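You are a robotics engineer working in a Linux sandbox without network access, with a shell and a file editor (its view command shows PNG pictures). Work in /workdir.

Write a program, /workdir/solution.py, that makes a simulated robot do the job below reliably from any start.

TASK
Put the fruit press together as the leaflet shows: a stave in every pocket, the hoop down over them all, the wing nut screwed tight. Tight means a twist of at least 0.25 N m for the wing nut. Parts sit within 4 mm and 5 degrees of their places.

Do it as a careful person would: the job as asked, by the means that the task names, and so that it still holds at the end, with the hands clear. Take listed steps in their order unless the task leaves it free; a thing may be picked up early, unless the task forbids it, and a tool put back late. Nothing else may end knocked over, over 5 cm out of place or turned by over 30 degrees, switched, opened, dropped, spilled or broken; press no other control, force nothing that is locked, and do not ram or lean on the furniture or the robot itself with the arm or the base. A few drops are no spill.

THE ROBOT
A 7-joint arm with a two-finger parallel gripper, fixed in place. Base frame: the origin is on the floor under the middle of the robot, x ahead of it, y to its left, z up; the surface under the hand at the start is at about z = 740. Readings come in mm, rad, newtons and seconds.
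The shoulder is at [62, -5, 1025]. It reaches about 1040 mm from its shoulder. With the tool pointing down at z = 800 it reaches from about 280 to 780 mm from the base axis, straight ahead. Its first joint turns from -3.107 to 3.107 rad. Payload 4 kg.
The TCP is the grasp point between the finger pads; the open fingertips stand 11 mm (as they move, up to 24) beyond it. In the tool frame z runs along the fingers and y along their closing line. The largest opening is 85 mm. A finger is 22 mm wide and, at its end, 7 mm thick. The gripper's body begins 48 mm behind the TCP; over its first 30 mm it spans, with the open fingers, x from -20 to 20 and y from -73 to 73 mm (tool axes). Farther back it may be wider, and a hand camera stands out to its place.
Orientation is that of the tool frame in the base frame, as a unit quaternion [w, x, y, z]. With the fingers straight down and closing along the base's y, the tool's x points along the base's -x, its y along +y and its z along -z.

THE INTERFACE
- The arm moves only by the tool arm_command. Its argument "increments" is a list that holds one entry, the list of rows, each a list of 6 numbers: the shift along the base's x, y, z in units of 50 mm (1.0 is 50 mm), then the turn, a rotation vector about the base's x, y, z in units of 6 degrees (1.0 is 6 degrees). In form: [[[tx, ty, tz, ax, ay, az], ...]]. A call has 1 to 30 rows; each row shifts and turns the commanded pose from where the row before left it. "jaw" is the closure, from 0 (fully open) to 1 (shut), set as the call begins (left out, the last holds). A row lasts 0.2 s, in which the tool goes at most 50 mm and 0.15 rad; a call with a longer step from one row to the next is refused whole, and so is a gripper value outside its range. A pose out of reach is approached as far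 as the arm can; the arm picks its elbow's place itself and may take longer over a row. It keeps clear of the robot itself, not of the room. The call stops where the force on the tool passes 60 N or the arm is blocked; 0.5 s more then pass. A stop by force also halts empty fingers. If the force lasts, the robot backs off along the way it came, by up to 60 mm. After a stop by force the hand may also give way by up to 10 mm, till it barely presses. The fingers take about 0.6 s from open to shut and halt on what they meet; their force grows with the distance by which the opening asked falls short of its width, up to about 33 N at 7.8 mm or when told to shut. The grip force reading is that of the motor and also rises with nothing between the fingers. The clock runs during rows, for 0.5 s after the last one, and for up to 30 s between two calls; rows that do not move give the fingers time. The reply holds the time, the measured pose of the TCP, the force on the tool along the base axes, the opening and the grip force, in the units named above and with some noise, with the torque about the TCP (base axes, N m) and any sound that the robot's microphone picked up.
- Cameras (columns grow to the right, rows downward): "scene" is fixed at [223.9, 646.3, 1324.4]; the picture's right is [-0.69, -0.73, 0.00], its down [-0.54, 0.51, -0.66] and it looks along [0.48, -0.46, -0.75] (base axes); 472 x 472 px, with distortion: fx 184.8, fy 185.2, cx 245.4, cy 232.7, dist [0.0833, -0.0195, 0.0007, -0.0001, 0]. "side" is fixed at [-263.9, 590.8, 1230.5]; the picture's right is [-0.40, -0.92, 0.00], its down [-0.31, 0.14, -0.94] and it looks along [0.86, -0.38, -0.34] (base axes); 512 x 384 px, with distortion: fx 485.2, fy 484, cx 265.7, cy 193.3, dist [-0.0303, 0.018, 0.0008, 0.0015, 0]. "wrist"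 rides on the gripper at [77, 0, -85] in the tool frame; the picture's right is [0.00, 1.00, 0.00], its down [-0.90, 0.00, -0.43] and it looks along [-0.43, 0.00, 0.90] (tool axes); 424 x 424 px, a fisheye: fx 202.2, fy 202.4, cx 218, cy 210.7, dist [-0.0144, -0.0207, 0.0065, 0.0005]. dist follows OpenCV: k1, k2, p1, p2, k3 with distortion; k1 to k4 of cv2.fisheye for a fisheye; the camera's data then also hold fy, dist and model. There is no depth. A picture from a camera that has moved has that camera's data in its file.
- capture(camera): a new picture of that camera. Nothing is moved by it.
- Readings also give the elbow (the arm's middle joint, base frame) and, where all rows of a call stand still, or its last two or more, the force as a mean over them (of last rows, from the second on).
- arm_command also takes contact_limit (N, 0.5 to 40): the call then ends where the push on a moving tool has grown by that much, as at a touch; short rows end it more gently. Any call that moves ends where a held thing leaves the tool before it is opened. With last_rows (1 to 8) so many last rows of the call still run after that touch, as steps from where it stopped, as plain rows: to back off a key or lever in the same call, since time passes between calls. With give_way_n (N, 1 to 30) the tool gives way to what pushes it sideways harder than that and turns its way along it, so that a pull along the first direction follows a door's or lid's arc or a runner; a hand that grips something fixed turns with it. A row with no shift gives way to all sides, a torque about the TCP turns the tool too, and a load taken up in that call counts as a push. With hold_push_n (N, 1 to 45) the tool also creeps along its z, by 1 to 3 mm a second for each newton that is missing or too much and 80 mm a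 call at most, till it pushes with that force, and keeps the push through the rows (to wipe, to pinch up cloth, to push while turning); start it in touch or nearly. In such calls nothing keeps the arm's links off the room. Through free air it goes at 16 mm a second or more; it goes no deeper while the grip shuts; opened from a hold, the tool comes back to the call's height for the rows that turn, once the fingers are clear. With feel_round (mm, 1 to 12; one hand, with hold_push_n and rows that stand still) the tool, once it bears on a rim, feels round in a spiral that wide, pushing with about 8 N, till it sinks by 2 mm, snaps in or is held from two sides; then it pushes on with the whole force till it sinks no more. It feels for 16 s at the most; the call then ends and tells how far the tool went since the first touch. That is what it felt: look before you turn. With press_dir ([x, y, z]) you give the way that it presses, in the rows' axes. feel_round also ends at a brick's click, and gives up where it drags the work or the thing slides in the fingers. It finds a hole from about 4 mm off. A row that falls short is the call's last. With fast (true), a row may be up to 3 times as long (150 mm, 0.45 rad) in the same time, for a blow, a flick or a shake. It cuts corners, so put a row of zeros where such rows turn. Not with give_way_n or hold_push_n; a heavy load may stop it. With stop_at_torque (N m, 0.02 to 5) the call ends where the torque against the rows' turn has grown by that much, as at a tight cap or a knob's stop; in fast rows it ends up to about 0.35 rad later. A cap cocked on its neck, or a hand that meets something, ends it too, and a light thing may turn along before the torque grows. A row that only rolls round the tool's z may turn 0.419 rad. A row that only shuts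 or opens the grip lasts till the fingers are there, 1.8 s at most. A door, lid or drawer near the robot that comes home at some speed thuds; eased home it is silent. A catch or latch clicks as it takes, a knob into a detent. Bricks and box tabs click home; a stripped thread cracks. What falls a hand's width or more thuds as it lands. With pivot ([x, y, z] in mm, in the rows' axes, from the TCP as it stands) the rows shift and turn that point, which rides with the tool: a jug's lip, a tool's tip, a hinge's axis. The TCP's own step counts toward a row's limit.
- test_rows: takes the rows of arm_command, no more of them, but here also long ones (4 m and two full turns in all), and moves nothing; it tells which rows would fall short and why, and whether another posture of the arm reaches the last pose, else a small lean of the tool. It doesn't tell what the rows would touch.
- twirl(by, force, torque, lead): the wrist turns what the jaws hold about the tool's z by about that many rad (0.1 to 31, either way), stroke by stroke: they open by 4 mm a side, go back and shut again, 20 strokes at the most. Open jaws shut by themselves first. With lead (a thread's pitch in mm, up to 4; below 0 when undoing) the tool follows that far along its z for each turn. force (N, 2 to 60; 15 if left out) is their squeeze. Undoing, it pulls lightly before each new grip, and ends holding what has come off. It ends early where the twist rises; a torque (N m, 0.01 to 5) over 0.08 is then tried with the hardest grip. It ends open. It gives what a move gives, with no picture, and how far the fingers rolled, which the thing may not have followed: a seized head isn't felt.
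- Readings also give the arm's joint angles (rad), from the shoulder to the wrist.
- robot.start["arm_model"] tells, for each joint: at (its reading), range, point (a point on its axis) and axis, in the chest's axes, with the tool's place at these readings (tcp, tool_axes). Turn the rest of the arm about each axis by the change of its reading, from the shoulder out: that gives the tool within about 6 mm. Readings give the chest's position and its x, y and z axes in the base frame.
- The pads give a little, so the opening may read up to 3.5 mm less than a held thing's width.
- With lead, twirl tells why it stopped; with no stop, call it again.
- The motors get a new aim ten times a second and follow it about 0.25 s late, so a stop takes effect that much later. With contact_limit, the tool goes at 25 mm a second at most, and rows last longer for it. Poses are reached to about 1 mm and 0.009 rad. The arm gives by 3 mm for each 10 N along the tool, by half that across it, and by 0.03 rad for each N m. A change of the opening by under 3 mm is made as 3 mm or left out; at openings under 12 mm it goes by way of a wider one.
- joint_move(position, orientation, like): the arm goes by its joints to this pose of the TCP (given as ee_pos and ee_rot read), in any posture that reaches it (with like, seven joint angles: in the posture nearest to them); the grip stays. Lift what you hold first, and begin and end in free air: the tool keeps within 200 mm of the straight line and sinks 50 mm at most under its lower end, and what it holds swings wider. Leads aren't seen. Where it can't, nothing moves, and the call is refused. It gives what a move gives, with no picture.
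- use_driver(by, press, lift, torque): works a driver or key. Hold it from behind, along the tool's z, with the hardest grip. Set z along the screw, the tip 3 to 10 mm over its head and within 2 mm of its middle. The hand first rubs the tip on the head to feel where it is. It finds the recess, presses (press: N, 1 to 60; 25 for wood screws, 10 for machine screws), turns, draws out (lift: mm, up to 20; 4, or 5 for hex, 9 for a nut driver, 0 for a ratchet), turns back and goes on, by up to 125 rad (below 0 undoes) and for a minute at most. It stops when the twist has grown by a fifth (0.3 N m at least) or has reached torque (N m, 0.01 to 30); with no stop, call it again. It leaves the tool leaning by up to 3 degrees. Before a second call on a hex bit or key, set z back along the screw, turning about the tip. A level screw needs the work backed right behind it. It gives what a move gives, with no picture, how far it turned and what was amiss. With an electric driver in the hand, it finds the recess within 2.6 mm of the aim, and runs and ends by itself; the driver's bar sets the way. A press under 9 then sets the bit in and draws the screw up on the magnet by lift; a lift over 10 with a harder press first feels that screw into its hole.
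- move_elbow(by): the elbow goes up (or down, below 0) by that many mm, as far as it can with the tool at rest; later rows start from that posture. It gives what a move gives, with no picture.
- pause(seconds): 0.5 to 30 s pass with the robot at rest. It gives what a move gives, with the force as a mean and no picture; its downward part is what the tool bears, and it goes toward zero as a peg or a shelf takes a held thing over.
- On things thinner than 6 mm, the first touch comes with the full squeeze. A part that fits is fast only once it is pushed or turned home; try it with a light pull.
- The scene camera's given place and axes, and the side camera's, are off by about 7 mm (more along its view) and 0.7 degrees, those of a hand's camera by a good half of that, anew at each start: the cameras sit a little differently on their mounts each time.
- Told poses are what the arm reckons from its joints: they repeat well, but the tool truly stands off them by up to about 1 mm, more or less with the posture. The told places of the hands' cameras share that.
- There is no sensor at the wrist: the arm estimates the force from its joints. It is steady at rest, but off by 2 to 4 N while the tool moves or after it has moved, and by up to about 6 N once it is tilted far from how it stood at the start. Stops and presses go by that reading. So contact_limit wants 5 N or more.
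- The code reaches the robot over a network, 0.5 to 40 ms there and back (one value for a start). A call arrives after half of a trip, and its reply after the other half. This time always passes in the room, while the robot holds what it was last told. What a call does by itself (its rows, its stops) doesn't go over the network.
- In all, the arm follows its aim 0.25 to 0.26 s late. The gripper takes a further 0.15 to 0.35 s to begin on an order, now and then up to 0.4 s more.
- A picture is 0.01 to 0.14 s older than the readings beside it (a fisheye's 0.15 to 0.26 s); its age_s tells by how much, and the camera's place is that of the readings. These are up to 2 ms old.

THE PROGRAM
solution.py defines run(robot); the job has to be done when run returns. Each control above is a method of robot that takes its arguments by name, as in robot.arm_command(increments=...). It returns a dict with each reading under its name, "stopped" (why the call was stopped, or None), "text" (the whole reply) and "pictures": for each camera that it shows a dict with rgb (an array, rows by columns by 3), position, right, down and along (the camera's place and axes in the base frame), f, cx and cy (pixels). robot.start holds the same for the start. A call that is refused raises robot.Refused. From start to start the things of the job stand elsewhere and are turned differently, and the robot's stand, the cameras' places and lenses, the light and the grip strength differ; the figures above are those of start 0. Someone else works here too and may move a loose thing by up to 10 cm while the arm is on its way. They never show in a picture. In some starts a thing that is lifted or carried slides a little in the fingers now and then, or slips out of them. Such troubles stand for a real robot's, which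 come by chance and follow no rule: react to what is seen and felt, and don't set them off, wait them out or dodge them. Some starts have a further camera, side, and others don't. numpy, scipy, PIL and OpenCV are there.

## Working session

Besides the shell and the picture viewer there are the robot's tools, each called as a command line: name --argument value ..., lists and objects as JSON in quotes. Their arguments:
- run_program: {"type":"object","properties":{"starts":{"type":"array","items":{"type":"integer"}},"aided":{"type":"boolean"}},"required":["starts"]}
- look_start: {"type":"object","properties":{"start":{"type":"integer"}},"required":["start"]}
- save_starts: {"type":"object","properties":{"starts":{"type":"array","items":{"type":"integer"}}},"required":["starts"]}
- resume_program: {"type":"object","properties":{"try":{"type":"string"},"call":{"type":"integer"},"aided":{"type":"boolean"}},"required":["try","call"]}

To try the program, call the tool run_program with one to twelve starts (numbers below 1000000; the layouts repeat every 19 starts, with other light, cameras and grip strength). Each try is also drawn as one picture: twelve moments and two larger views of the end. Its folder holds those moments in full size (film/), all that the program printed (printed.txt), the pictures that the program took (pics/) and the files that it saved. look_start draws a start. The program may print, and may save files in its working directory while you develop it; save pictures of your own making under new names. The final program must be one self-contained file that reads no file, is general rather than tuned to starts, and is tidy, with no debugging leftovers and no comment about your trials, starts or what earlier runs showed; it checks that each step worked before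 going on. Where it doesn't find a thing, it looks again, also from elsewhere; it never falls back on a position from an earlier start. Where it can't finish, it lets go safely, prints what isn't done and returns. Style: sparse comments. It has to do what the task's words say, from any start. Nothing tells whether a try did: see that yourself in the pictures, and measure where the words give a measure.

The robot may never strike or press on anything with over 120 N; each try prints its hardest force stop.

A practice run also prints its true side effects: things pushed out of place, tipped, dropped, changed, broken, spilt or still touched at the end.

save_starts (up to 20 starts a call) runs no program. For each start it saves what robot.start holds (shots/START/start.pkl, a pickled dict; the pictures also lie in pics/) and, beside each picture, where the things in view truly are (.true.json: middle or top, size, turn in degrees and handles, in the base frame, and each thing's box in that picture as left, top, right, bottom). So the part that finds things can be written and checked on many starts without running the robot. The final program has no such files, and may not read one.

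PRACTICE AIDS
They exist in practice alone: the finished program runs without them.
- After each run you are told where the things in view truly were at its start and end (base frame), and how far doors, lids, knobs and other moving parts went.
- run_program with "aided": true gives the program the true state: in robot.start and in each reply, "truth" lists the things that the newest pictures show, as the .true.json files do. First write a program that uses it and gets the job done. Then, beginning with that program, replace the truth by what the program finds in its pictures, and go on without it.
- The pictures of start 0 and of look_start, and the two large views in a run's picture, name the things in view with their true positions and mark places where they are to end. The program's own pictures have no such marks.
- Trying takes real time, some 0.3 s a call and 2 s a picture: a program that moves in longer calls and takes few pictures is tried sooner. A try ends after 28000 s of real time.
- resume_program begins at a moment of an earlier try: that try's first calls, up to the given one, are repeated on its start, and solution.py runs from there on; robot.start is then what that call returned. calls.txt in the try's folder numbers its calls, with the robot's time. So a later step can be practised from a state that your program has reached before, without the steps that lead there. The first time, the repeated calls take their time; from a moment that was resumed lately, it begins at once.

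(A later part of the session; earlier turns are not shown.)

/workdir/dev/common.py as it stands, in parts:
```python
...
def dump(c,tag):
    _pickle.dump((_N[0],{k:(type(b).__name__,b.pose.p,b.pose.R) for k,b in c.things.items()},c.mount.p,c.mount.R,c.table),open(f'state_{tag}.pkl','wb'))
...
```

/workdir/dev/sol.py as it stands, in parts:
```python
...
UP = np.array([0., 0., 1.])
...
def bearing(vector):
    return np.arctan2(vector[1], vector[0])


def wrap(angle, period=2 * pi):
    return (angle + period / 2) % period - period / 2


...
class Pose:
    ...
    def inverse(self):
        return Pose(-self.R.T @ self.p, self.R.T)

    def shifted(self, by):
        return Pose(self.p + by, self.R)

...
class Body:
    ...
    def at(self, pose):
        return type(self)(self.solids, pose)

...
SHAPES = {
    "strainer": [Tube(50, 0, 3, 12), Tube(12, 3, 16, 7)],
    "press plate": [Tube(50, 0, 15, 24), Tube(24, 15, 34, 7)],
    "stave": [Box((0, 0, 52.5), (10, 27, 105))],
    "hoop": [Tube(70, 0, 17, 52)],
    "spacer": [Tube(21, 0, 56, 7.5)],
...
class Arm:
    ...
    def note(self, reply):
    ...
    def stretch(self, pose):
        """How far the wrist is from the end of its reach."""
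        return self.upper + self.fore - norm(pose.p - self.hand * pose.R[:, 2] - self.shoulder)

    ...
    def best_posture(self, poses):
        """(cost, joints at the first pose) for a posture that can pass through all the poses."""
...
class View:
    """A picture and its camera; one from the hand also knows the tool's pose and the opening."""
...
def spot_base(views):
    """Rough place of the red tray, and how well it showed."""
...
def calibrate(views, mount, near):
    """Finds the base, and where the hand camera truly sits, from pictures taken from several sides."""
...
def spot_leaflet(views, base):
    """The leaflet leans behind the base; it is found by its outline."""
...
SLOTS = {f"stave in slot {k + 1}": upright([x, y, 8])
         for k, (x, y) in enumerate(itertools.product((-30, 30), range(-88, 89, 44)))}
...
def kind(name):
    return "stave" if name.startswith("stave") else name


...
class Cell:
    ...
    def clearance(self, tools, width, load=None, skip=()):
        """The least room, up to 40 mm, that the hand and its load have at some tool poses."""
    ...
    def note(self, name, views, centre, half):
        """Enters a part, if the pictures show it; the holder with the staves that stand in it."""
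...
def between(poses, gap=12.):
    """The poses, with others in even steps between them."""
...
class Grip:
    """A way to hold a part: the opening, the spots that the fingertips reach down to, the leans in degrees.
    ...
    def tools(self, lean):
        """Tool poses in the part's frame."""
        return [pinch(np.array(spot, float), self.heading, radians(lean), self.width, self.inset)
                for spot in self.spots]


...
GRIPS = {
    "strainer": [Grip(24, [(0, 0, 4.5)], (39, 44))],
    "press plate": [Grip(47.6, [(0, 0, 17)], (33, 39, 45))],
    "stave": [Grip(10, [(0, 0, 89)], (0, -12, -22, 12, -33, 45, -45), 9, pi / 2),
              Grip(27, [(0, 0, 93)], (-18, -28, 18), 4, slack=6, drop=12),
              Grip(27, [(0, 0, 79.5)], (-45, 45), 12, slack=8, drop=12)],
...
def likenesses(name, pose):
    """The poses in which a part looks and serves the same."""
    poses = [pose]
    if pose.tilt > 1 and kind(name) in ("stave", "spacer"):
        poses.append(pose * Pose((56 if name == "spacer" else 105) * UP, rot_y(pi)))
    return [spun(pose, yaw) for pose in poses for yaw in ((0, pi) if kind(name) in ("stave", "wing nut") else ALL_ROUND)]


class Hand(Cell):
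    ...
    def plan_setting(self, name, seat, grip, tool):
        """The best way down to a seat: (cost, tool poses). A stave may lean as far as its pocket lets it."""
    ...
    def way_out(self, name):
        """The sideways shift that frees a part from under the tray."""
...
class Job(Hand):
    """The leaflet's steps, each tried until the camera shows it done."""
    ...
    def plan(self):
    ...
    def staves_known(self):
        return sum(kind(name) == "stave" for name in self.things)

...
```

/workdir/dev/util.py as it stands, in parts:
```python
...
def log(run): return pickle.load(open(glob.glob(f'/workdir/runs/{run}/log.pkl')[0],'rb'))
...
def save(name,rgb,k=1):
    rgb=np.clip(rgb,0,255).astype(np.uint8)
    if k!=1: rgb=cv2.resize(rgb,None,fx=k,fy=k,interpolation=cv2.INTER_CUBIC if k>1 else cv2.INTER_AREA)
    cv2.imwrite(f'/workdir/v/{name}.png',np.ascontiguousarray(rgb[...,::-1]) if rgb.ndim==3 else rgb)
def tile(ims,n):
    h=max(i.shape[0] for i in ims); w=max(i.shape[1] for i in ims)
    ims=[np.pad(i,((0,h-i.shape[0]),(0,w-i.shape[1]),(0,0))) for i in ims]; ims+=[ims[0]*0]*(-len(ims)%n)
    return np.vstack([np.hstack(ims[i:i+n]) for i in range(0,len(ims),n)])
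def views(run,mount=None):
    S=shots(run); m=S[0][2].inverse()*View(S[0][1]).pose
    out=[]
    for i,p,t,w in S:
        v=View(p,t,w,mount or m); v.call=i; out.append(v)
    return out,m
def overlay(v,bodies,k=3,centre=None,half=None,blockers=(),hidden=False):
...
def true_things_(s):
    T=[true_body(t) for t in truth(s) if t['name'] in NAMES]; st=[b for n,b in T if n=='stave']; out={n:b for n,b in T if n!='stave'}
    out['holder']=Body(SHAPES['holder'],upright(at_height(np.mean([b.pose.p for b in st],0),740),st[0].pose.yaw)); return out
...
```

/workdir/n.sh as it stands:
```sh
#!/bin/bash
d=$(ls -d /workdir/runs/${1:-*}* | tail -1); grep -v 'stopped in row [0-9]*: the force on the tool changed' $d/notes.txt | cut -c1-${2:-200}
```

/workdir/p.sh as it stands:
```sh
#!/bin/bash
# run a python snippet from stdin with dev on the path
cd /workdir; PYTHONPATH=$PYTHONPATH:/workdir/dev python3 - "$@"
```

```bash
cd /workdir && for s in 5 8 14; do echo == $s; ./n.sh 015_start$s 150 | grep -A60 "wing nut seen" | grep -v "cand\|truth \[\]" | head -48; done
```

```text
== 5
[392] wing nut seen [-0.14 -0.17  0.  ] 0.68 grip 30 0.0 TRUE(tool) [0.8  0.02 0.  ] tilt 0
[398]    lifted TRUE(tool) [ 0.79 -0.38 -0.2 ] tilt 0
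[402] wing nut in hand [ 0.39 -0.07  0.32] [(array([-1.57, -0.14,  2.67]), 0.2, 0.66), (array([-2.1 , -0.16,  3.04]), 0.4, 0.67)] TRUE(tool) [ 1.34 -0
[406] wing nut seated [-0.3  -0.18  1.26] [-1.5 -1.9  3.3]
[409]    sits wing nut 1 [-1.56  0.3  -2.22] 0.3 0.6 TRUE(tool) [ 2.24 -0.06 -2.26] tilt 0
[418]    sits wing nut 3 [-0.32 -0.47  1.16] 0.4 0.59 TRUE(tool) [ 0.44 -0.52  1.18] tilt 0
[427] nut sighted [-0.26 -0.41 10.91] 0.59 TRUE(tool) [ 0.52 -0.38  0.99] tilt 0
[433] stroke 10.2 [529.8 275.9 946.8] [0.03, -0.26, 0.09] 29.9
[438] stroke 9.4 [530.8 276.  944.9] [-0.24, -0.26, 0.13] 29.9
[443] stroke 8.7 [531.6 275.8 944.9] [0.11, -0.62, 0.09] 29.9
[448] stroke 7.9 [530.4 275.8 940.9] [0.13, -0.41, 0.12] 28.8
[453] stroke 7.2 [533.8 274.7 939.7] [-0.01, -0.84, 0.05] 28.8
[455] TROUBLE the arm stopped: it fell short
[466] nut sighted [-0.16 -0.43  6.41] 0.6 TRUE(tool) [0.18 0.61 0.5 ] tilt 0
[472] stroke 5.7 [529.8 276.  942.3] [0.15, -0.26, 0.13] 29.9
[477] stroke 4.9 [530.1 276.  941. ] [-0.07, -0.42, 0.09] 29.9
[482] stroke 4.2 [531.1 276.1 940.5] [-0.2, -0.33, -0.04] 29.9
[487] stroke 3.4 [532.4 276.1 938.6] [-0.02, -0.6, 0.06] 29.9
[492] stroke 2.7 [531.6 276.  936.7] [0.0, -0.38, 0.16] 28.8
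[494] TROUBLE the arm stopped: it fell short
[505] nut sighted [ 0.02 -0.26  1.48] 0.59 TRUE(tool) [-0.3   0.63 -0.33] tilt 0
[513] stroke 0.7 [529.7 275.9 936.8] [0.09, -0.21, 0.05] 29.9
[520] stroke 0 [530.  276.1 935.8] [-0.05, -0.19, 0.05] 29.9
[525] stopped: stopped in row 22: the torque grew by the amount asked; the commanded pose is now the measured one
[525] tight? [528.  277.  935.2] 142.7 [-0.08, -0.11, 0.13] 29.2 stopped in row 22: the torque grew by the amount asked; the commanded pose is now the
[526] tight? [527.9 277.1 935.2] 141.8 [-0.13, -0.05, 0.57] 29.2 None
[527] tight? [527.8 277.3 935.1] 140.1 [-0.12, -0.12, 0.4] 29.2 None
[528] tight? [527.8 277.4 935.1] 138.4 [-0.28, 0.03, 0.39] 29.5 None
[529] tight? [527.8 277.5 935.1] 136.6 [-0.21, -0.15, 0.5] 29.5 None
[530] tight? [527.7 277.6 935. ] 134.8 [0.03, -0.37, 0.37] 29.5 None
[531] tight? [528.1 277.3 935. ] 133.0 [-0.15, -0.22, 0.24] 29.9 None
[532] tight? [528.4 277.2 934.9] 131.4 [0.22, -0.77, 0.21] 29.9 None
[533] tight? [528.6 277.2 934.9] 129.3 [-0.05, -0.6, 0.35] 29.9 None
[534] tight? [528.6 277.2 934.8] 127.7 [-0.12, -0.34, 0.08] 29.9 None
[535] tight? [528.5 277.2 934.8] 126.4 [-0.13, -0.37, 0.39] 29.9 None
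[536] tight? [528.6 277.  934.9] 124.7 [-0.11, 0.06, 0.44] 29.9 None
[539] twist 0.36
[548] nut sighted [ 0.32 -0.39  2.12] 0.57 TRUE(tool) [ 0.73 -0.64  1.84] tilt 0
[554] stopped: stopped in row 17: the torque grew by the amount asked; the commanded pose is now the measured one
[554] tight? [529.7 275.8 937.4] 118.2 [0.08, -0.34, -0.17] 29.9 stopped in row 17: the torque grew by the amount asked; the commanded pose is now the
[555] tight? [529.7 275.8 937.3] 117.7 [0.11, -0.8, 0.54] 29.9 None
[556] tight? [529.7 275.8 937.2] 116.2 [-0.06, -0.61, 0.59] 30.2 None
[557] tight? [529.7 275.8 937.1] 115.0 [-0.04, -0.74, 0.68] 30.2 None
[559] twist 0.5700000000000001
[568] nut sighted [ 0.2  -0.51  0.92] 0.61 TRUE(tool) [ 0.56 -0.05  0.8 ] tilt 0
[571] DONE
== 8
[368] wing nut seen [-0.96  0.36  0.  ] 0.68 grip 30 0.0 TRUE(tool) [ 0.5   0.15 -0.  ] tilt 0
[374]    lifted TRUE(tool) [ 0.17  0.03 -0.1 ] tilt 0
[378] wing nut in hand [0.09 0.04 0.07] [(array([-1.61, -0.01,  2.24]), 0.1, 0.62), (array([-2.34,  0.  ,  2.6 ]), 0.9, 0.63)] TRUE(tool) [ 0.04  0.1 
[382] wing nut seated [-0.08 -0.26  0.52] [-0.4  0.4 -0.1]
[385]    sits wing nut 1 [-0.76 -0.15 -1.96] 0.3 0.71 TRUE(tool) [ 0.75 -0.24 -2.18] tilt 0
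[394] nut sighted [-0.51 -0.06 10.26] 0.61 TRUE(tool) [ 0.47 -0.12  0.03] tilt 0
[400] stroke 9.5 [620.   19.6 945.8] [-0.17, 0.15, -0.02] 30.0
[405] stroke 8.8 [619.9  19.8 942.4] [-0.13, 0.0, -0.1] 30.0
[410] stroke 8.0 [620.1  19.7 941.4] [-0.23, 0.21, 0.17] 30.0
[415] stroke 7.3 [619.9  19.9 940.1] [0.04, 0.2, -0.04] 30.0
[420] stroke 6.5 [620.   19.8 939.8] [-0.14, 0.06, -0.19] 30.0
[425] stroke 5.8 [619.7  20.  938.8] [-0.15, -0.01, -0.01] 30.0
[430] stroke 5.0 [619.9  19.7 939.3] [-0.08, -0.01, -0.07] 30.0
[435] stroke 4.3 [619.6  19.8 938.5] [-0.25, -0.12, 0.03] 30.0
[440] stroke 3.5 [619.3  19.7 937.5] [-0.04, 0.12, 0.03] 30.0
[445] stroke 2.8 [618.8  19.7 936.9] [-0.21, -0.09, -0.02] 30.0
[450] stroke 2.0 [620.   19.6 936. ] [-0.16, 0.19, 0.01] 28.8
[457] stroke 1.3 [617.6  19.9 935.8] [-0.34, 0.01, -0.07] 28.8
[462] stopped: stopped in row 10: the torque grew by the amount asked; the commanded pose is now the measured one
[462] tight? [621.2  19.5 935.2] 158.4 [-0.1, -0.18, -0.11] 28.8 stopped in row 10: the torque grew by the amount asked; the commanded pose is now the
[463] tight? [621.3  19.4 935.3] 157.6 [-0.3, 0.0, 0.27] 29.2 None
[464] tight? [621.4  19.2 935.3] 156.0 [-0.12, -0.4, 0.38] 29.2 None
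[465] tight? [621.5  19.1 935.2] 154.2 [-0.37, -0.18, 0.24] 29.2 None
[466] tight? [621.7  19.  935.2] 152.3 [-0.31, -0.07, 0.15] 29.6 None
[467] tight? [621.6  18.9 935.2] 150.7 [-0.16, -0.44, 0.32] 29.6 None
[468] tight? [621.7  18.8 935.1] 148.8 [-0.2, -0.17, 0.21] 29.6 None
[469] tight? [621.7  18.8 935.1] 147.0 [-0.41, -0.07, 0.25] 30.0 None
[470] tight? [621.6  18.8 935. ] 145.2 [-0.23, -0.23, 0.33] 30.0 None
[471] tight? [621.4  18.8 935. ] 143.6 [-0.3, -0.14, 0.18] 30.0 None
[472] tight? [621.4  18.8 934.9] 141.7 [-0.39, 0.15, -0.02] 30.0 None
[473] tight? [621.3  18.8 934.9] 139.9 [-0.1, -0.14, 0.23] 30.0 None
[476] twist 0.08000000000000002
[485] nut sighted [-0.1  -0.14  0.23] 0.59 TRUE(tool) [ 0.24 -0.09 -0.11] tilt 0
[491] stopped: stopped in row 9: the torque grew by the amount asked; the commanded pose is now the measured one
[491] tight? [620.4  19.6 936.3] 155.4 [-0.08, 0.15, -0.02] 29.2 stopped in row 9: the torque grew by the amount asked; the commanded pose is now the 
[492] tight? [620.2  19.7 936.3] 154.5 [-0.15, 0.15, 0.3] 29.2 None
[493] tight? [620.2  19.8 936.3] 152.3 [-0.11, 0.0, 0.23] 29.2 None
[494] tight? [620.5  19.6 936.3] 150.8 [-0.01, -0.25, 0.43] 29.6 None
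[495] tight? [620.5  19.6 936.3] 149.1 [-0.24, -0.28, 0.44] 29.6 None
[496] tight? [620.5  19.6 936.2] 147.3 [-0.16, -0.19, 0.28] 29.6 None
[497] tight? [620.5  19.6 936.2] 145.7 [-0.27, -0.18, 0.25] 30.0 None
[498] tight? [620.4  19.6 936.2] 143.7 [-0.21, 0.06, 0.13] 30.0 None
[499] tight? [620.4  19.6 936.2] 142.2 [-0.32, 0.11, 0.08] 30.0 None
[500] tight? [620.4  19.6 936.2] 140.4 [-0.17, 0.07, 0.08] 30.0 None
[501] tight? [620.4  19.6 936.2] 138.6 [-0.36, 0.05, 0.25] 30.0 None
[502] tight? [620.3  19.7 936.2] 136.8 [-0.28, 0.16, 0.13] 30.0 None
[505] twist 0.31
[514] nut sighted [-0.04 -0.25 -0.16] 0.61 TRUE(tool) [ 0.19  0.04 -0.51] tilt 0
== 14
[363] wing nut seen [-0.23 -0.46  0.  ] 0.68 grip 30 0.0 TRUE(tool) [ 0.25 -1.08  0.  ] tilt 0
[369]    lifted TRUE(tool) [ 0.7 -0.5  0.4] tilt 0
[373] wing nut in hand [ 0.8  -0.02  0.63] [(array([-0.29,  0.  ,  2.02]), 0.2, 0.69), (array([-1.59, -0.  ,  2.92]), 1.2, 0.73)] TRUE(tool) [ 0.93 -0
[377] wing nut seated [0.03 0.19 2.42] [-1.4 -1.4  0. ]
[380]    sits wing nut 1 [-0.66  0.62 -1.98] 0.0 0.56 TRUE(tool) [ 1.28 -0.13 -2.59] tilt 0
[389] nut sighted [0.17 0.06 9.78] 0.67 TRUE(tool) [ 0.77  0.26 -0.61] tilt 0
[395] stroke 9.0 [424.1 381.6 945.1] [-0.15, 0.01, 0.17] 29.9
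[400] stroke 8.3 [424.5 381.6 941.3] [0.04, -0.43, 0.0] 29.9
[405] stroke 7.5 [426.1 381.2 940.3] [0.2, -0.15, -0.1] 29.9
[410] stroke 6.8 [428.3 380.4 939. ] [-0.02, -0.15, -0.04] 29.9
[412] TROUBLE the arm stopped: it fell short
[423] nut sighted [ 0.09 -0.    7.57] 0.67 TRUE(tool) [0.26 0.61 0.11] tilt 0
[429] stroke 6.8 [424.1 381.5 942.8] [0.1, -0.47, 0.06] 29.9
[434] stroke 6.1 [424.4 381.7 938.4] [-0.09, -0.2, 0.16] 29.9
[439] stroke 5.3 [425.4 381.6 937.5] [0.22, -0.36, -0.05] 29.9
[444] stroke 4.6 [427.2 381.1 937.4] [0.04, -0.39, 0.02] 29.9
[446] TROUBLE the arm stopped: it fell short
[457] nut sighted [ 0.11 -0.11  4.1 ] 0.67 TRUE(tool) [0.53 0.44 0.55] tilt 0
[463] stroke 3.4 [424.1 381.5 939.5] [-0.01, -0.2, 0.03] 29.9
[468] stroke 2.6 [424.7 381.4 935.3] [-0.06, -0.32, 0.1] 29.9
[473] stroke 1.9 [426.1 381.2 933.3] [0.08, -0.3, 0.06] 29.9
[480] stroke 1.1 [428.7 380.7 932.5] [-0.28, -0.37, -0.02] 29.9
[485] stopped: stopped in row 13: the torque grew by the amount asked; the commanded pose is now the measured one
[485] tight? [420.  384.2 933.7] 142.1 [0.36, -0.58, 0.04] 29.2 stopped in row 13: the torque grew by the amount asked; the commanded pose is now the 
[486] tight? [419.9 384.3 933.7] 141.5 [-0.02, -0.08, 0.52] 29.2 None
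[487] tight? [419.9 384.5 933.7] 140.1 [0.02, -0.14, 0.63] 29.2 None
[489] twist 0.55
[498] nut sighted [ 0.27 -0.06  1.23] 0.71 TRUE(tool) [ 0.61 -0.01  0.6 ] tilt 0
[501] DONE
```

```bash
cd /workdir && for s in 5 7 8 9 10 11 12 13 14 15; do echo == $s; ./n.sh 015_start$s 150 | grep "lifted" | awk -F'[][]' '{split($4,a," "); if (a[1]*a[1]+a[2]*a[2]+a[3]*a[3]>4) print $0}';  ./n.sh 015_start$s 250 | grep "in hand" | sed 's/\[(array.*)\] TRUE/TRUE/' | awk -F'TRUE.tool. .' '{split($2,a,"[] ]+"); k=(a[1]==""); if (a[1+k]^2+a[2+k]^2+a[3+k]^2>4) print $0}'; ./n.sh 015_start$s 150 | grep " hop \|heard" | cut -c1-90; done
```

```text
== 5
[287] stave in hand [ 0.29 -0.16  0.16] TRUE(tool) [-0.23  0.52  2.7 ] tilt 0 10.1
[151] stave hop [0. 0. 0.] at [-0.02  0.03 20.66] [-4.5  0.6  2. ]
[153] stave hop [0.44 2.77 0.  ] at [ 0.61  3.25 21.26] [-1.2  0.2  3.5]
== 7
[233] stave in hand [0.57 0.05 0.3 ] TRUE(tool) [ 0.55 -0.25  2.  ] tilt 0 9.9
[256] stave in hand [-0.83 -0.08  8.22] TRUE(tool) [ 0.4  -0.11  6.4 ] tilt 1 9.9
== 8
== 9
[306]    lifted TRUE(tool) [1.75 1.01 0.58] tilt 0
== 10
[125] stave in hand [-0.74  0.3  -1.15] TRUE(tool) [-2.1  -0.44 -0.52] tilt 0 10.1
== 11
[307] hoop in hand [1.25 0.08 0.94] TRUE(tool) [1.45 0.66 1.36] tilt 0 17.7
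== 12
== 13
== 14
[128] stave in hand [-1.06  0.   -0.56] TRUE(tool) [-2.    0.77 -0.7 ] tilt 0 10.0
== 15
[40] strainer in hand [3.49 0.18 2.22] TRUE(tool) [2.62 0.09 2.53] tilt 0 24.0
[62] press plate in hand [1.77 0.01 1.1 ] TRUE(tool) [2.24 0.38 0.44] tilt 2 46.4
[107] stave in hand [3.42 0.09 1.76] TRUE(tool) [0.22 0.39 5.  ] tilt 0 9.9
```

```bash
cd /workdir && ./p.sh <<'E'
from util import *
ims=[]
for run,pt in (('015_start10',(539,435,745)),('015_start15',(639,-424,768))):
    V,m=views(run)
    for k in (2,5,6,7):
        ims.append(overlay(V[k],[],k=2,centre=pt,half=90))
save('a',tile(ims,4))
E
```

```text
(no output)
```

View /workdir/v/a.png

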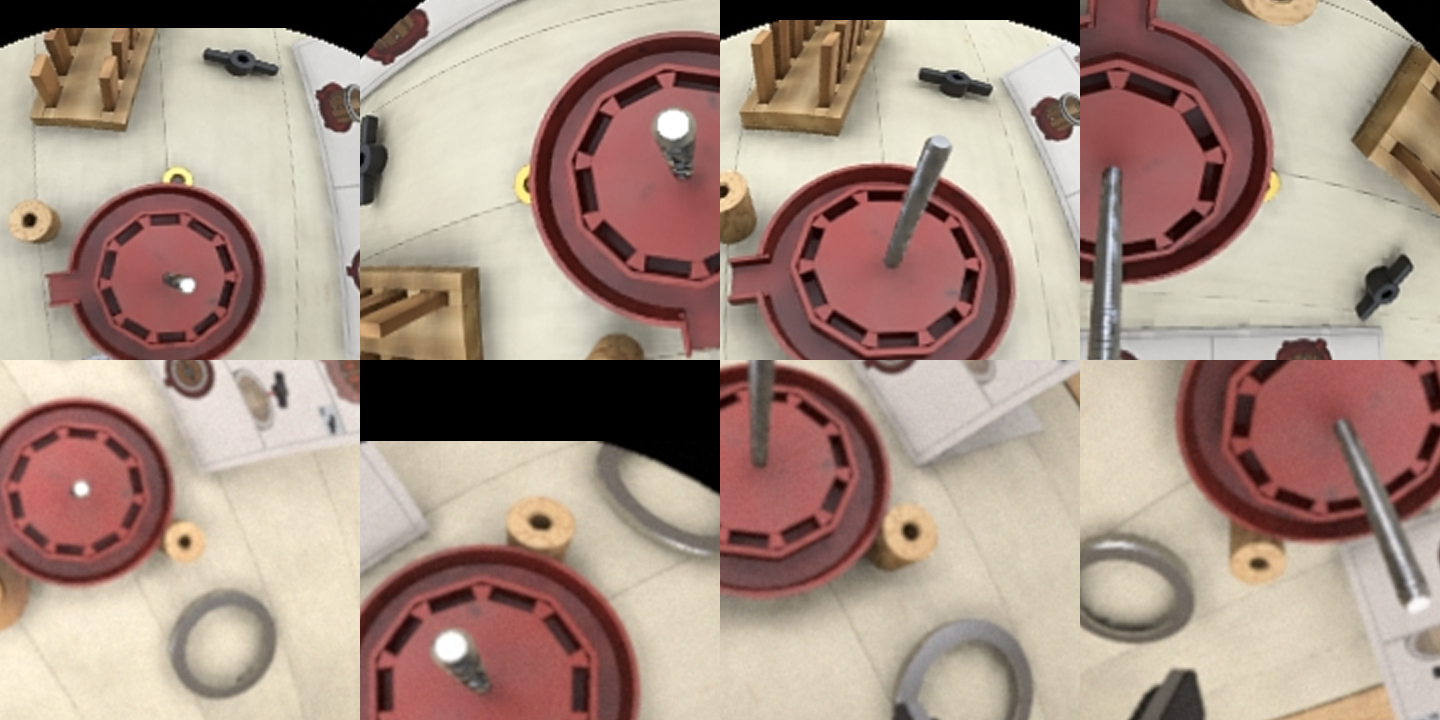

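```bash
cd /workdir && mkdir -p cache && cat > dev/scenes.py <<'E'
from util import *
import sol,sys,os
class R: pass
def blank(run):
    r=R(); r.start=log(run)[0][2]; return Job(r)
def make(run):
    c=blank(run); V=views(run)[0][1:9]; told=c.mount
    near=spot_base([View(p) for p in c.robot.start['pictures'].values()])[0]
    c.things['base'],c.mount=calibrate(V,told,near); b=c.things['base']
    c.things['leaflet']=spot_leaflet(V[:4],b)
    for name in ("holder", "press plate", "hoop", "strainer", "wing nut", "spacer", "washer"): c.note(name,V,b.pose.p,580)
    pickle.dump(({k:(v.pose.p,v.pose.R) for k,v in c.things.items()},(c.mount.p,c.mount.R),{k:c.robot.start[k] for k in c.robot.start if k!='truth'}),open(f'/workdir/cache/{run}.pkl','wb'))
def load(run):
    if isinstance(run,int): run=os.path.basename(sorted(glob.glob(f'/workdir/cache/*_start{run}.pkl'))[0])[:-4]
    if not os.path.exists(f'/workdir/cache/{run}.pkl'): make(run)
    th,m,start=pickle.load(open(f'/workdir/cache/{run}.pkl','rb')); r=R(); r.start=start; c=Job(r); c.mount=Pose(*m)
    c.things={k:(Pockets if k=='base' else Body)(SHAPES[kind(k)],Pose(*v)) for k,v in th.items()}; c.plan(); return c
if __name__=='__main__':
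    for run in sys.argv[1:]: make(run)
E
cd dev; (python3 scenes.py 014_start{0,1,2,3,4,6} 015_start{5,7} & python3 scenes.py 015_start{8,9,10,11,12,13,14,15}; wait); ls ../cache | wc -l
cd ..; ./p.sh <<'E'
from scenes import *
for s,name in ((10,'washer'),(15,'spacer')):
  c=load(s); b=c.things['base'].pose
  print(s,'local',b.inverse()(c.things[name].pose.p),'dist',norm(c.things[name].pose.p-c.arm.shoulder),'out',c.way_out(name))
  for stage in (0,1):
    if stage:
        racked=[k for k in SLOTS]
        for seat in list(c.seats.values())[:13]:
            k=racked.pop() if kind(seat.name)=='stave' else seat.name
            c.things[seat.name]=c.things.pop(k).at(seat.pose)
    g=GRIPS[name][0]
    for lean in (0,-15,-30,20,-42,35,45,-55,55):
        best=(-99,)
        for tool in g.tools(lean):
            for pose in likenesses(name,c.things[name].pose):
                end=pose*tool; P=[end.shifted(50*UP),end]
                cl=c.clearance(P[1:],g.width+g.slack,skip=[name]); cl2=c.clearance(between(P),g.width+g.slack,skip=[name])
                back=c.clearance(between([end.shifted(-50*end.R[:,2]),end]),g.width+g.slack,skip=[name])
                if c.arm.best_posture(P)[1] is not None: best=max(best,(round(cl,1),round(cl2,1),round(back,1),round(min(c.arm.stretch(p) for p in P))))
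        print('  ',stage,lean,[float(x) for x in best])
E
```

```text
16
10 local [ -19.41 -105.55  -51.54] dist 707.3128125542357 out [-5.67  8.24  0.  ]
   0 0 [-2.0, -2.0, -2.0, 80.0]
   0 -15 [-1.7, -2.2, -1.7, 61.0]
   0 -30 [1.4, -1.8, 1.0, 34.0]
   0 20 [-0.3, -2.1, -0.5, 52.0]
   0 -42 [2.8, -1.0, 2.8, 10.0]
   0 35 [2.8, -2.2, 2.8, 24.0]
   0 45 [3.7, -0.2, 3.7, 3.0]
   0 -55 [-5.6, -5.6, -7.9, 326.0]
   0 55 [-8.4, -8.4, -8.4, 326.0]
   1 0 [-7.2, -8.7, -8.7, 80.0]
   1 -15 [-7.9, -8.5, -7.9, 14.0]
   1 -30 [0.7, -1.8, 0.7, 34.0]
   1 20 [-0.3, -2.1, -0.5, 52.0]
   1 -42 [2.8, -1.0, 2.8, 10.0]
   1 35 [2.8, -2.2, 2.8, 24.0]
   1 45 [3.7, -0.2, 3.7, 3.0]
   1 -55 [2.8, 1.7, 2.8, 29.0]
   1 55 [-8.4, -8.4, -8.4, 326.0]
15 local [-436.22   97.25  -30.31] dist 1071.3657094068485 out [ 0. -0. -0.]
   0 0 [-99.0]
   0 -15 [-99.0]
   0 -30 [-99.0]
   0 20 [-99.0]
   0 -42 [-99.0]
   0 35 [-99.0]
   0 45 [-99.0]
   0 -55 [-99.0]
   0 55 [-99.0]
   1 0 [-99.0]
   1 -15 [-99.0]
   1 -30 [-99.0]
   1 20 [-99.0]
   1 -42 [-99.0]
   1 35 [-99.0]
   1 45 [-99.0]
   1 -55 [-99.0]
   1 55 [-99.0]
```

```bash
cd /workdir; grep "cand spacer" runs/015_start15/notes.txt | head -30; ./p.sh <<'E'
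from scenes import *
for s in range(16):
    c=load(s); T=true_things_(s); print(s,{n[:6]:(round(float(norm(c.things[n].pose.p-T[n].pose.p)),1) if n in c.things else None) for n in T},c.staves_known())
c=load(15); V=views('015_start15',c.mount)[0][1:9]
sp=c.things['spacer']; tr=true_things_(15)['spacer']
save('a',tile([overlay(v,[sp,tr],k=1) for v in V],4))
E
```

```text
[25]    cand spacer 0.0 [ 638.88 -424.15  740.  ] 0.66 0.78
[25]    cand spacer 0.0 [ 972.31 -392.38  740.  ] 0.58 0.21
[25]    cand spacer 1.6 [1005.88 -420.9   761.  ] 0.69 0.49
[25]    cand spacer 1.6 [ 659.13 -441.75  761.  ] 0.67 0.39
[25]    cand spacer 1.6 [1005.98 -466.86  761.  ] 0.54 0.54
[329]    cand spacer 0.0 [ 638.82 -424.53  740.  ] 0.76 0.7
[329]    cand spacer 1.6 [ 676.62 -431.97  761.  ] 0.77 0.41
[340]    cand spacer 0.0 [ 608.53 -193.35  740.  ] 0.61 0.3
[340]    cand spacer 0.0 [ 638.45 -424.64  740.  ] 0.51 0.82
[340]    cand spacer 0.0 [ 664.65 -418.34  740.  ] 0.44 0.51
[340]    cand spacer 1.6 [ 606.74 -432.14  761.  ] 0.6 0.53
[340]    cand spacer 1.6 [ 643.56 -437.75  761.  ] 0.52 0.44
[351]    cand spacer 0.0 [ 638.9  -424.52  740.  ] 0.61 0.82
[351]    cand spacer 1.6 [ 620.14 -426.38  761.  ] 0.69 0.43
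[362]    cand spacer 0.0 [ 601.79 -175.03  740.  ] 0.46 0.31
[371]    cand spacer 0.0 [ 638.93 -424.42  740.  ] 0.56 0.78
[371]    cand spacer 0.0 [ 638.75 -424.42  740.  ] 0.47 0.78
[371]    cand spacer 1.6 [ 625.81 -429.83  761.  ] 0.63 0.36
[371]    cand spacer 1.6 [ 668.13 -440.49  761.  ] 0.48 0.45
[382]    cand spacer 0.0 [ 639.18 -169.34  740.  ] 0.41 0.3
[391]    cand spacer 0.0 [ 639.26 -424.24  740.  ] 0.57 0.72
[391]    cand spacer 0.0 [ 639.   -424.27  740.  ] 0.51 0.74
[391]    cand spacer 0.0 [ 642.04 -171.53  740.  ] 0.43 0.28
[391]    cand spacer 1.6 [ 627.06 -434.13  761.  ] 0.65 0.39
[391]    cand spacer 1.6 [ 669.07 -440.07  761.  ] 0.5 0.46
[402]    cand spacer 0.0 [ 636.5 -171.4  740. ] 0.43 0.3
[411]    cand spacer 0.0 [ 651.47 -421.89  740.  ] 0.58 0.42
[411]    cand spacer 0.0 [ 638.45 -424.27  740.  ] 0.5 0.72
[411]    cand spacer 0.0 [ 641.06 -171.19  740.  ] 0.44 0.24
[411]    cand spacer 1.6 [ 625.92 -433.38  761.  ] 0.63 0.39
0 {'strain': 0.1, 'press ': 0.2, 'spacer': 1.1, 'washer': 0.4, 'hoop': 1.1, 'wing n': 0.5, 'holder': 0.6} 10
1 {'strain': 0.7, 'press ': 0.3, 'spacer': 0.2, 'washer': 0.6, 'hoop': 1.2, 'wing n': 0.5, 'holder': 0.7} 10
2 {'strain': 1.5, 'press ': 0.5, 'spacer': 0.7, 'washer': 0.8, 'hoop': 0.8, 'wing n': 1.0, 'holder': 0.3} 10
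3 {'strain': 1.8, 'press ': 1.1, 'spacer': 1.4, 'washer': 0.8, 'hoop': 1.4, 'wing n': 0.7, 'holder': 0.6} 10
4 {'strain': 1.0, 'press ': 0.4, 'spacer': 0.7, 'washer': 1.1, 'hoop': 0.6, 'wing n': 0.5, 'holder': 0.1} 10
5 {'strain': 1.8, 'press ': 0.5, 'spacer': 0.8, 'washer': 1.0, 'hoop': 2.0, 'wing n': 0.8, 'holder': 0.8} 10
6 {'strain': 1.3, 'press ': 0.2, 'spacer': 0.4, 'washer': 0.5, 'hoop': 0.7, 'wing n': 0.8, 'holder': 0.6} 10
7 {'strain': 1.2, 'press ': 0.7, 'spacer': 0.6, 'washer': 0.9, 'hoop': 1.2, 'wing n': 0.4, 'holder': 1.0} 10
8 {'strain': 1.5, 'press ': 0.3, 'spacer': 0.6, 'washer': 0.6, 'hoop': 1.1, 'wing n': 1.0, 'holder': 0.9} 10
9 {'strain': 1.4, 'press ': 0.4, 'spacer': 0.7, 'washer': 0.7, 'hoop': 1.2, 'wing n': 0.5, 'holder': 0.2} 10
10 {'strain': 0.4, 'press ': 1.7, 'spacer': 0.7, 'washer': 1.6, 'hoop': 0.9, 'wing n': 2.0, 'holder': 1.2} 10
11 {'strain': 0.3, 'press ': 0.5, 'spacer': 1.0, 'washer': 0.1, 'hoop': 0.9, 'wing n': 0.6, 'holder': 0.7} 10
12 {'strain': 1.3, 'press ': 0.4, 'spacer': 1.4, 'washer': 0.3, 'hoop': 1.0, 'wing n': 0.2, 'holder': 0.1} 10
13 {'strain': 1.8, 'press ': 0.7, 'spacer': 0.6, 'washer': 0.5, 'hoop': 1.6, 'wing n': 0.4, 'holder': 0.4} 10
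14 {'strain': 1.4, 'press ': 1.0, 'spacer': 2.4, 'washer': 1.7, 'hoop': 1.3, 'wing n': 0.6, 'holder': 0.7} 10
15 {'strain': 1.3, 'press ': 0.5, 'spacer': 367.9, 'washer': 1.0, 'hoop': 1.5, 'wing n': 0.6, 'holder': 0.6} 10
```

View /workdir/v/a.png

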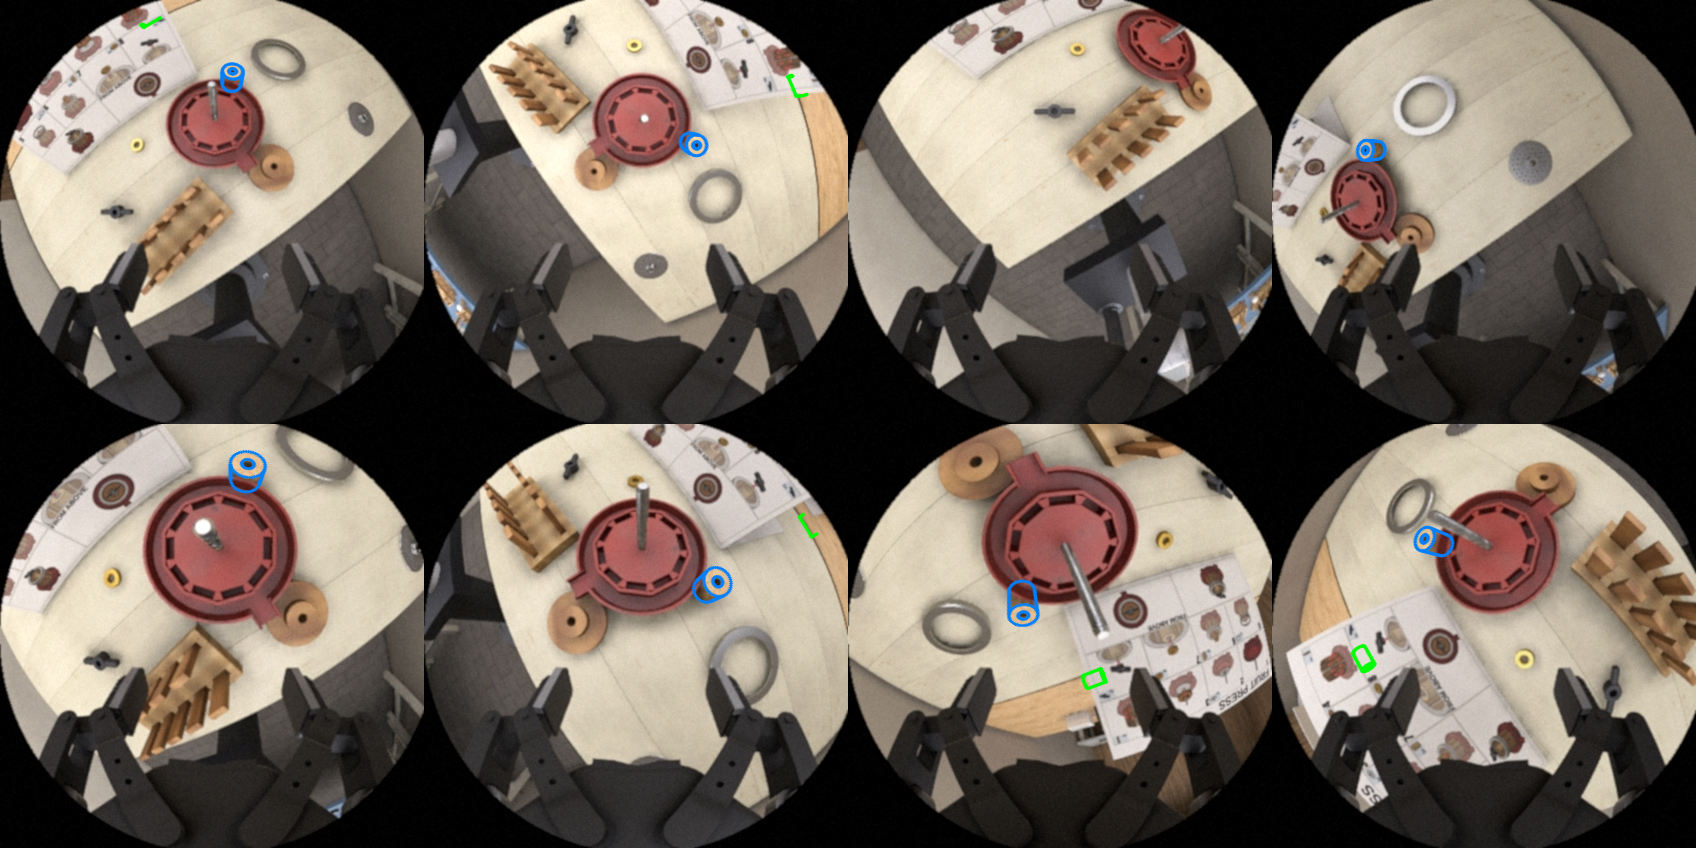

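```bash
cd /workdir && ./p.sh <<'E'
from scenes import *
for s,name in ((15,'spacer'),):
  c=load(s); b=c.things['base'].pose; c.things[name]=true_things_(15)[name]
  print(s,'local',b.inverse()(c.things[name].pose.p),'dist',norm(c.things[name].pose.p-c.arm.shoulder),'out',c.way_out(name))
  for stage in (0,1):
    if stage:
        racked=[k for k in SLOTS]
        for seat in list(c.seats.values())[:13]:
            k=racked.pop() if kind(seat.name)=='stave' else seat.name
            c.things[seat.name]=c.things.pop(k).at(seat.pose)
    for g in (GRIPS[name][0],Grip(41.6,[(0,0,42)],(),5,slack=8)):
      for lean in (0,-15,-30,20,-42,35,45,-55,55):
        best=(-99,)
        for tool in g.tools(lean):
            for pose in likenesses(name,c.things[name].pose):
                end=pose*tool; P=[end.shifted(50*UP),end]
                cl=c.clearance(P[1:],g.width+g.slack,skip=[name]); cl2=c.clearance(between(P),g.width+g.slack,skip=[name])
                back=c.clearance(between([end.shifted(-50*end.R[:,2]),end]),g.width+g.slack,skip=[name])
                if c.arm.best_posture(P)[1] is not None: best=max(best,(round(cl,1),round(cl2,1),round(back,1),round(min(c.arm.stretch(p) for p in P)),round(np.degrees(wrap(bearing(-end.R[:,0])-bearing(end.p-c.arm.shoulder))))))
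        print('  ',stage,g.spots,lean,[float(x) for x in best], round(float(c.plan_setting(name,c.seats[name],g,tool)[0]),1))
E
```

```text
15 local [-68.94  93.74 -51.31] dist 772.0383733986283 out [ 2.96 -4.03 -0.  ]
   0 [(0, 0, 30)] 0 [11.9, 11.9, 11.9, 6.0, 165.0] 0.1
   0 [(0, 0, 30)] -15 [13.4, 13.4, 11.5, 84.0, 165.0] 0.2
   0 [(0, 0, 30)] -30 [-0.3, -0.3, -0.3, 52.0, -110.0] 0.2
   0 [(0, 0, 30)] 20 [-0.8, -0.8, -0.8, 40.0, 69.0] 0.1
   0 [(0, 0, 30)] -42 [0.9, 0.9, 0.9, 61.0, -110.0] 0.3
   0 [(0, 0, 30)] 35 [-0.1, -0.1, -0.1, 57.0, 70.0] 0.3
   0 [(0, 0, 30)] 45 [1.0, 1.0, 0.8, 63.0, 70.0] 0.3
   0 [(0, 0, 30)] -55 [-2.0, -2.0, -2.0, 6.0, -97.0] 0.3
   0 [(0, 0, 30)] 55 [-2.0, -2.0, -2.0, 6.0, 83.0] 0.3
   0 [(0, 0, 42)] 0 [11.5, 11.5, 11.5, 4.0, 165.0] 0.1
   0 [(0, 0, 42)] -15 [16.0, 16.0, 14.4, 82.0, 165.0] 0.2
   0 [(0, 0, 42)] -30 [3.4, 3.4, 3.4, 167.0, -171.0] 0.2
   0 [(0, 0, 42)] 20 [1.7, 1.7, 1.7, 69.0, -51.0] 0.1
   0 [(0, 0, 42)] -42 [1.5, 1.5, -8.2, 229.0, -171.0] 0.3
   0 [(0, 0, 42)] 35 [1.4, 1.4, -5.9, 112.0, -51.0] 0.3
   0 [(0, 0, 42)] 45 [0.3, 0.3, 0.3, 110.0, 58.0] 0.3
   0 [(0, 0, 42)] -55 [0.4, 0.4, 0.4, 119.0, -122.0] 0.3
   0 [(0, 0, 42)] 55 [0.4, 0.4, 0.4, 119.0, 58.0] 0.3
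   1 [(0, 0, 30)] 0 [-4.9, -4.9, -4.9, 6.0, -159.0] 0.1
   1 [(0, 0, 30)] -15 [-10.2, -10.2, -10.2, 47.0, -123.0] 0.2
   1 [(0, 0, 30)] -30 [-7.4, -9.2, -7.4, 19.0, -98.0] 0.2
   1 [(0, 0, 30)] 20 [-10.2, -10.2, -11.3, 112.0, -15.0] 0.1
   1 [(0, 0, 30)] -42 [-2.8, -9.0, -2.8, 16.0, -98.0] 0.3
   1 [(0, 0, 30)] 35 [-5.9, -8.7, -5.9, 18.0, 82.0] 0.3
   1 [(0, 0, 30)] 45 [-1.9, -7.8, -2.1, 15.0, 82.0] 0.3
   1 [(0, 0, 30)] -55 [-2.0, -2.2, -2.0, 6.0, -97.0] 0.3
   1 [(0, 0, 30)] 55 [-2.0, -2.2, -2.0, 6.0, 83.0] 0.3
   1 [(0, 0, 42)] 0 [1.9, 1.9, 1.9, 4.0, -3.0] 0.1
   1 [(0, 0, 42)] -15 [-8.4, -8.4, -8.4, 82.0, 165.0] 0.2
   1 [(0, 0, 42)] -30 [-8.7, -9.0, -8.7, 17.0, -98.0] 0.2
   1 [(0, 0, 42)] 20 [-8.5, -8.5, -11.3, 109.0, -15.0] 0.1
   1 [(0, 0, 42)] -42 [-2.9, -7.6, -2.9, 15.0, -98.0] 0.3
   1 [(0, 0, 42)] 35 [-5.9, -8.3, -5.9, 17.0, 82.0] 0.3
   1 [(0, 0, 42)] 45 [-2.1, -7.8, -2.1, 14.0, 82.0] 0.3
   1 [(0, 0, 42)] -55 [-2.1, -2.1, -2.1, 7.0, -97.0] 0.3
   1 [(0, 0, 42)] 55 [-2.1, -2.1, -2.1, 7.0, 83.0] 0.3
```

```bash
cd /workdir && ./p.sh <<'E'
from scenes import *
c=load(0); print(c.arm.limits)
import re,collections
cnt=collections.Counter()
for run in ['014_start1','015_start5','015_start14']:
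    for n,kw,r in log(run):
        if r.get('stopped'): cnt[re.sub(r'\d+','N',r['stopped'])]+=1
for k,v in cnt.items(): print(v,k)
E
for s in 5 7 15; do ./n.sh 015_start$s 150 | grep "seated" | awk -F'[][]' '{split($4,a," "); if (a[3]*a[3]>3) print $0}'; done
```

```text
[[-3.05  3.05]
 [-2.2   2.2 ]
 [-3.05  3.05]
 [ 0.03  2.53]
 [-3.05  3.05]
 [-2.04  2.04]
 [-3.05  3.05]]
53 stopped in row N: the force on the tool changed by as much as was asked; the commanded pose now lies on the row's line, as far along as the tool got
2 stopped in row N: the held thing left the tool; the commanded pose is now the measured one
3 stopped in row N: the torque grew by the amount asked; the commanded pose is now the measured one
[292] stave seated [0.04 0.07 3.16] [-3.2 -0.9  3.3]
[238] stave seated [ 0.04 -0.21  2.33] [1.2 0.7 0.5]
[261] stave seated [ 0.23 -0.03  6.83] [ 1.   0.7 -0.4]
[45] strainer seated [-0.24 -0.37  6.  ] [-1.7  1.2  4.4]
[112] stave seated [-0.25 -0.72  6.09] [ 0.  -0.6  1.3]
```

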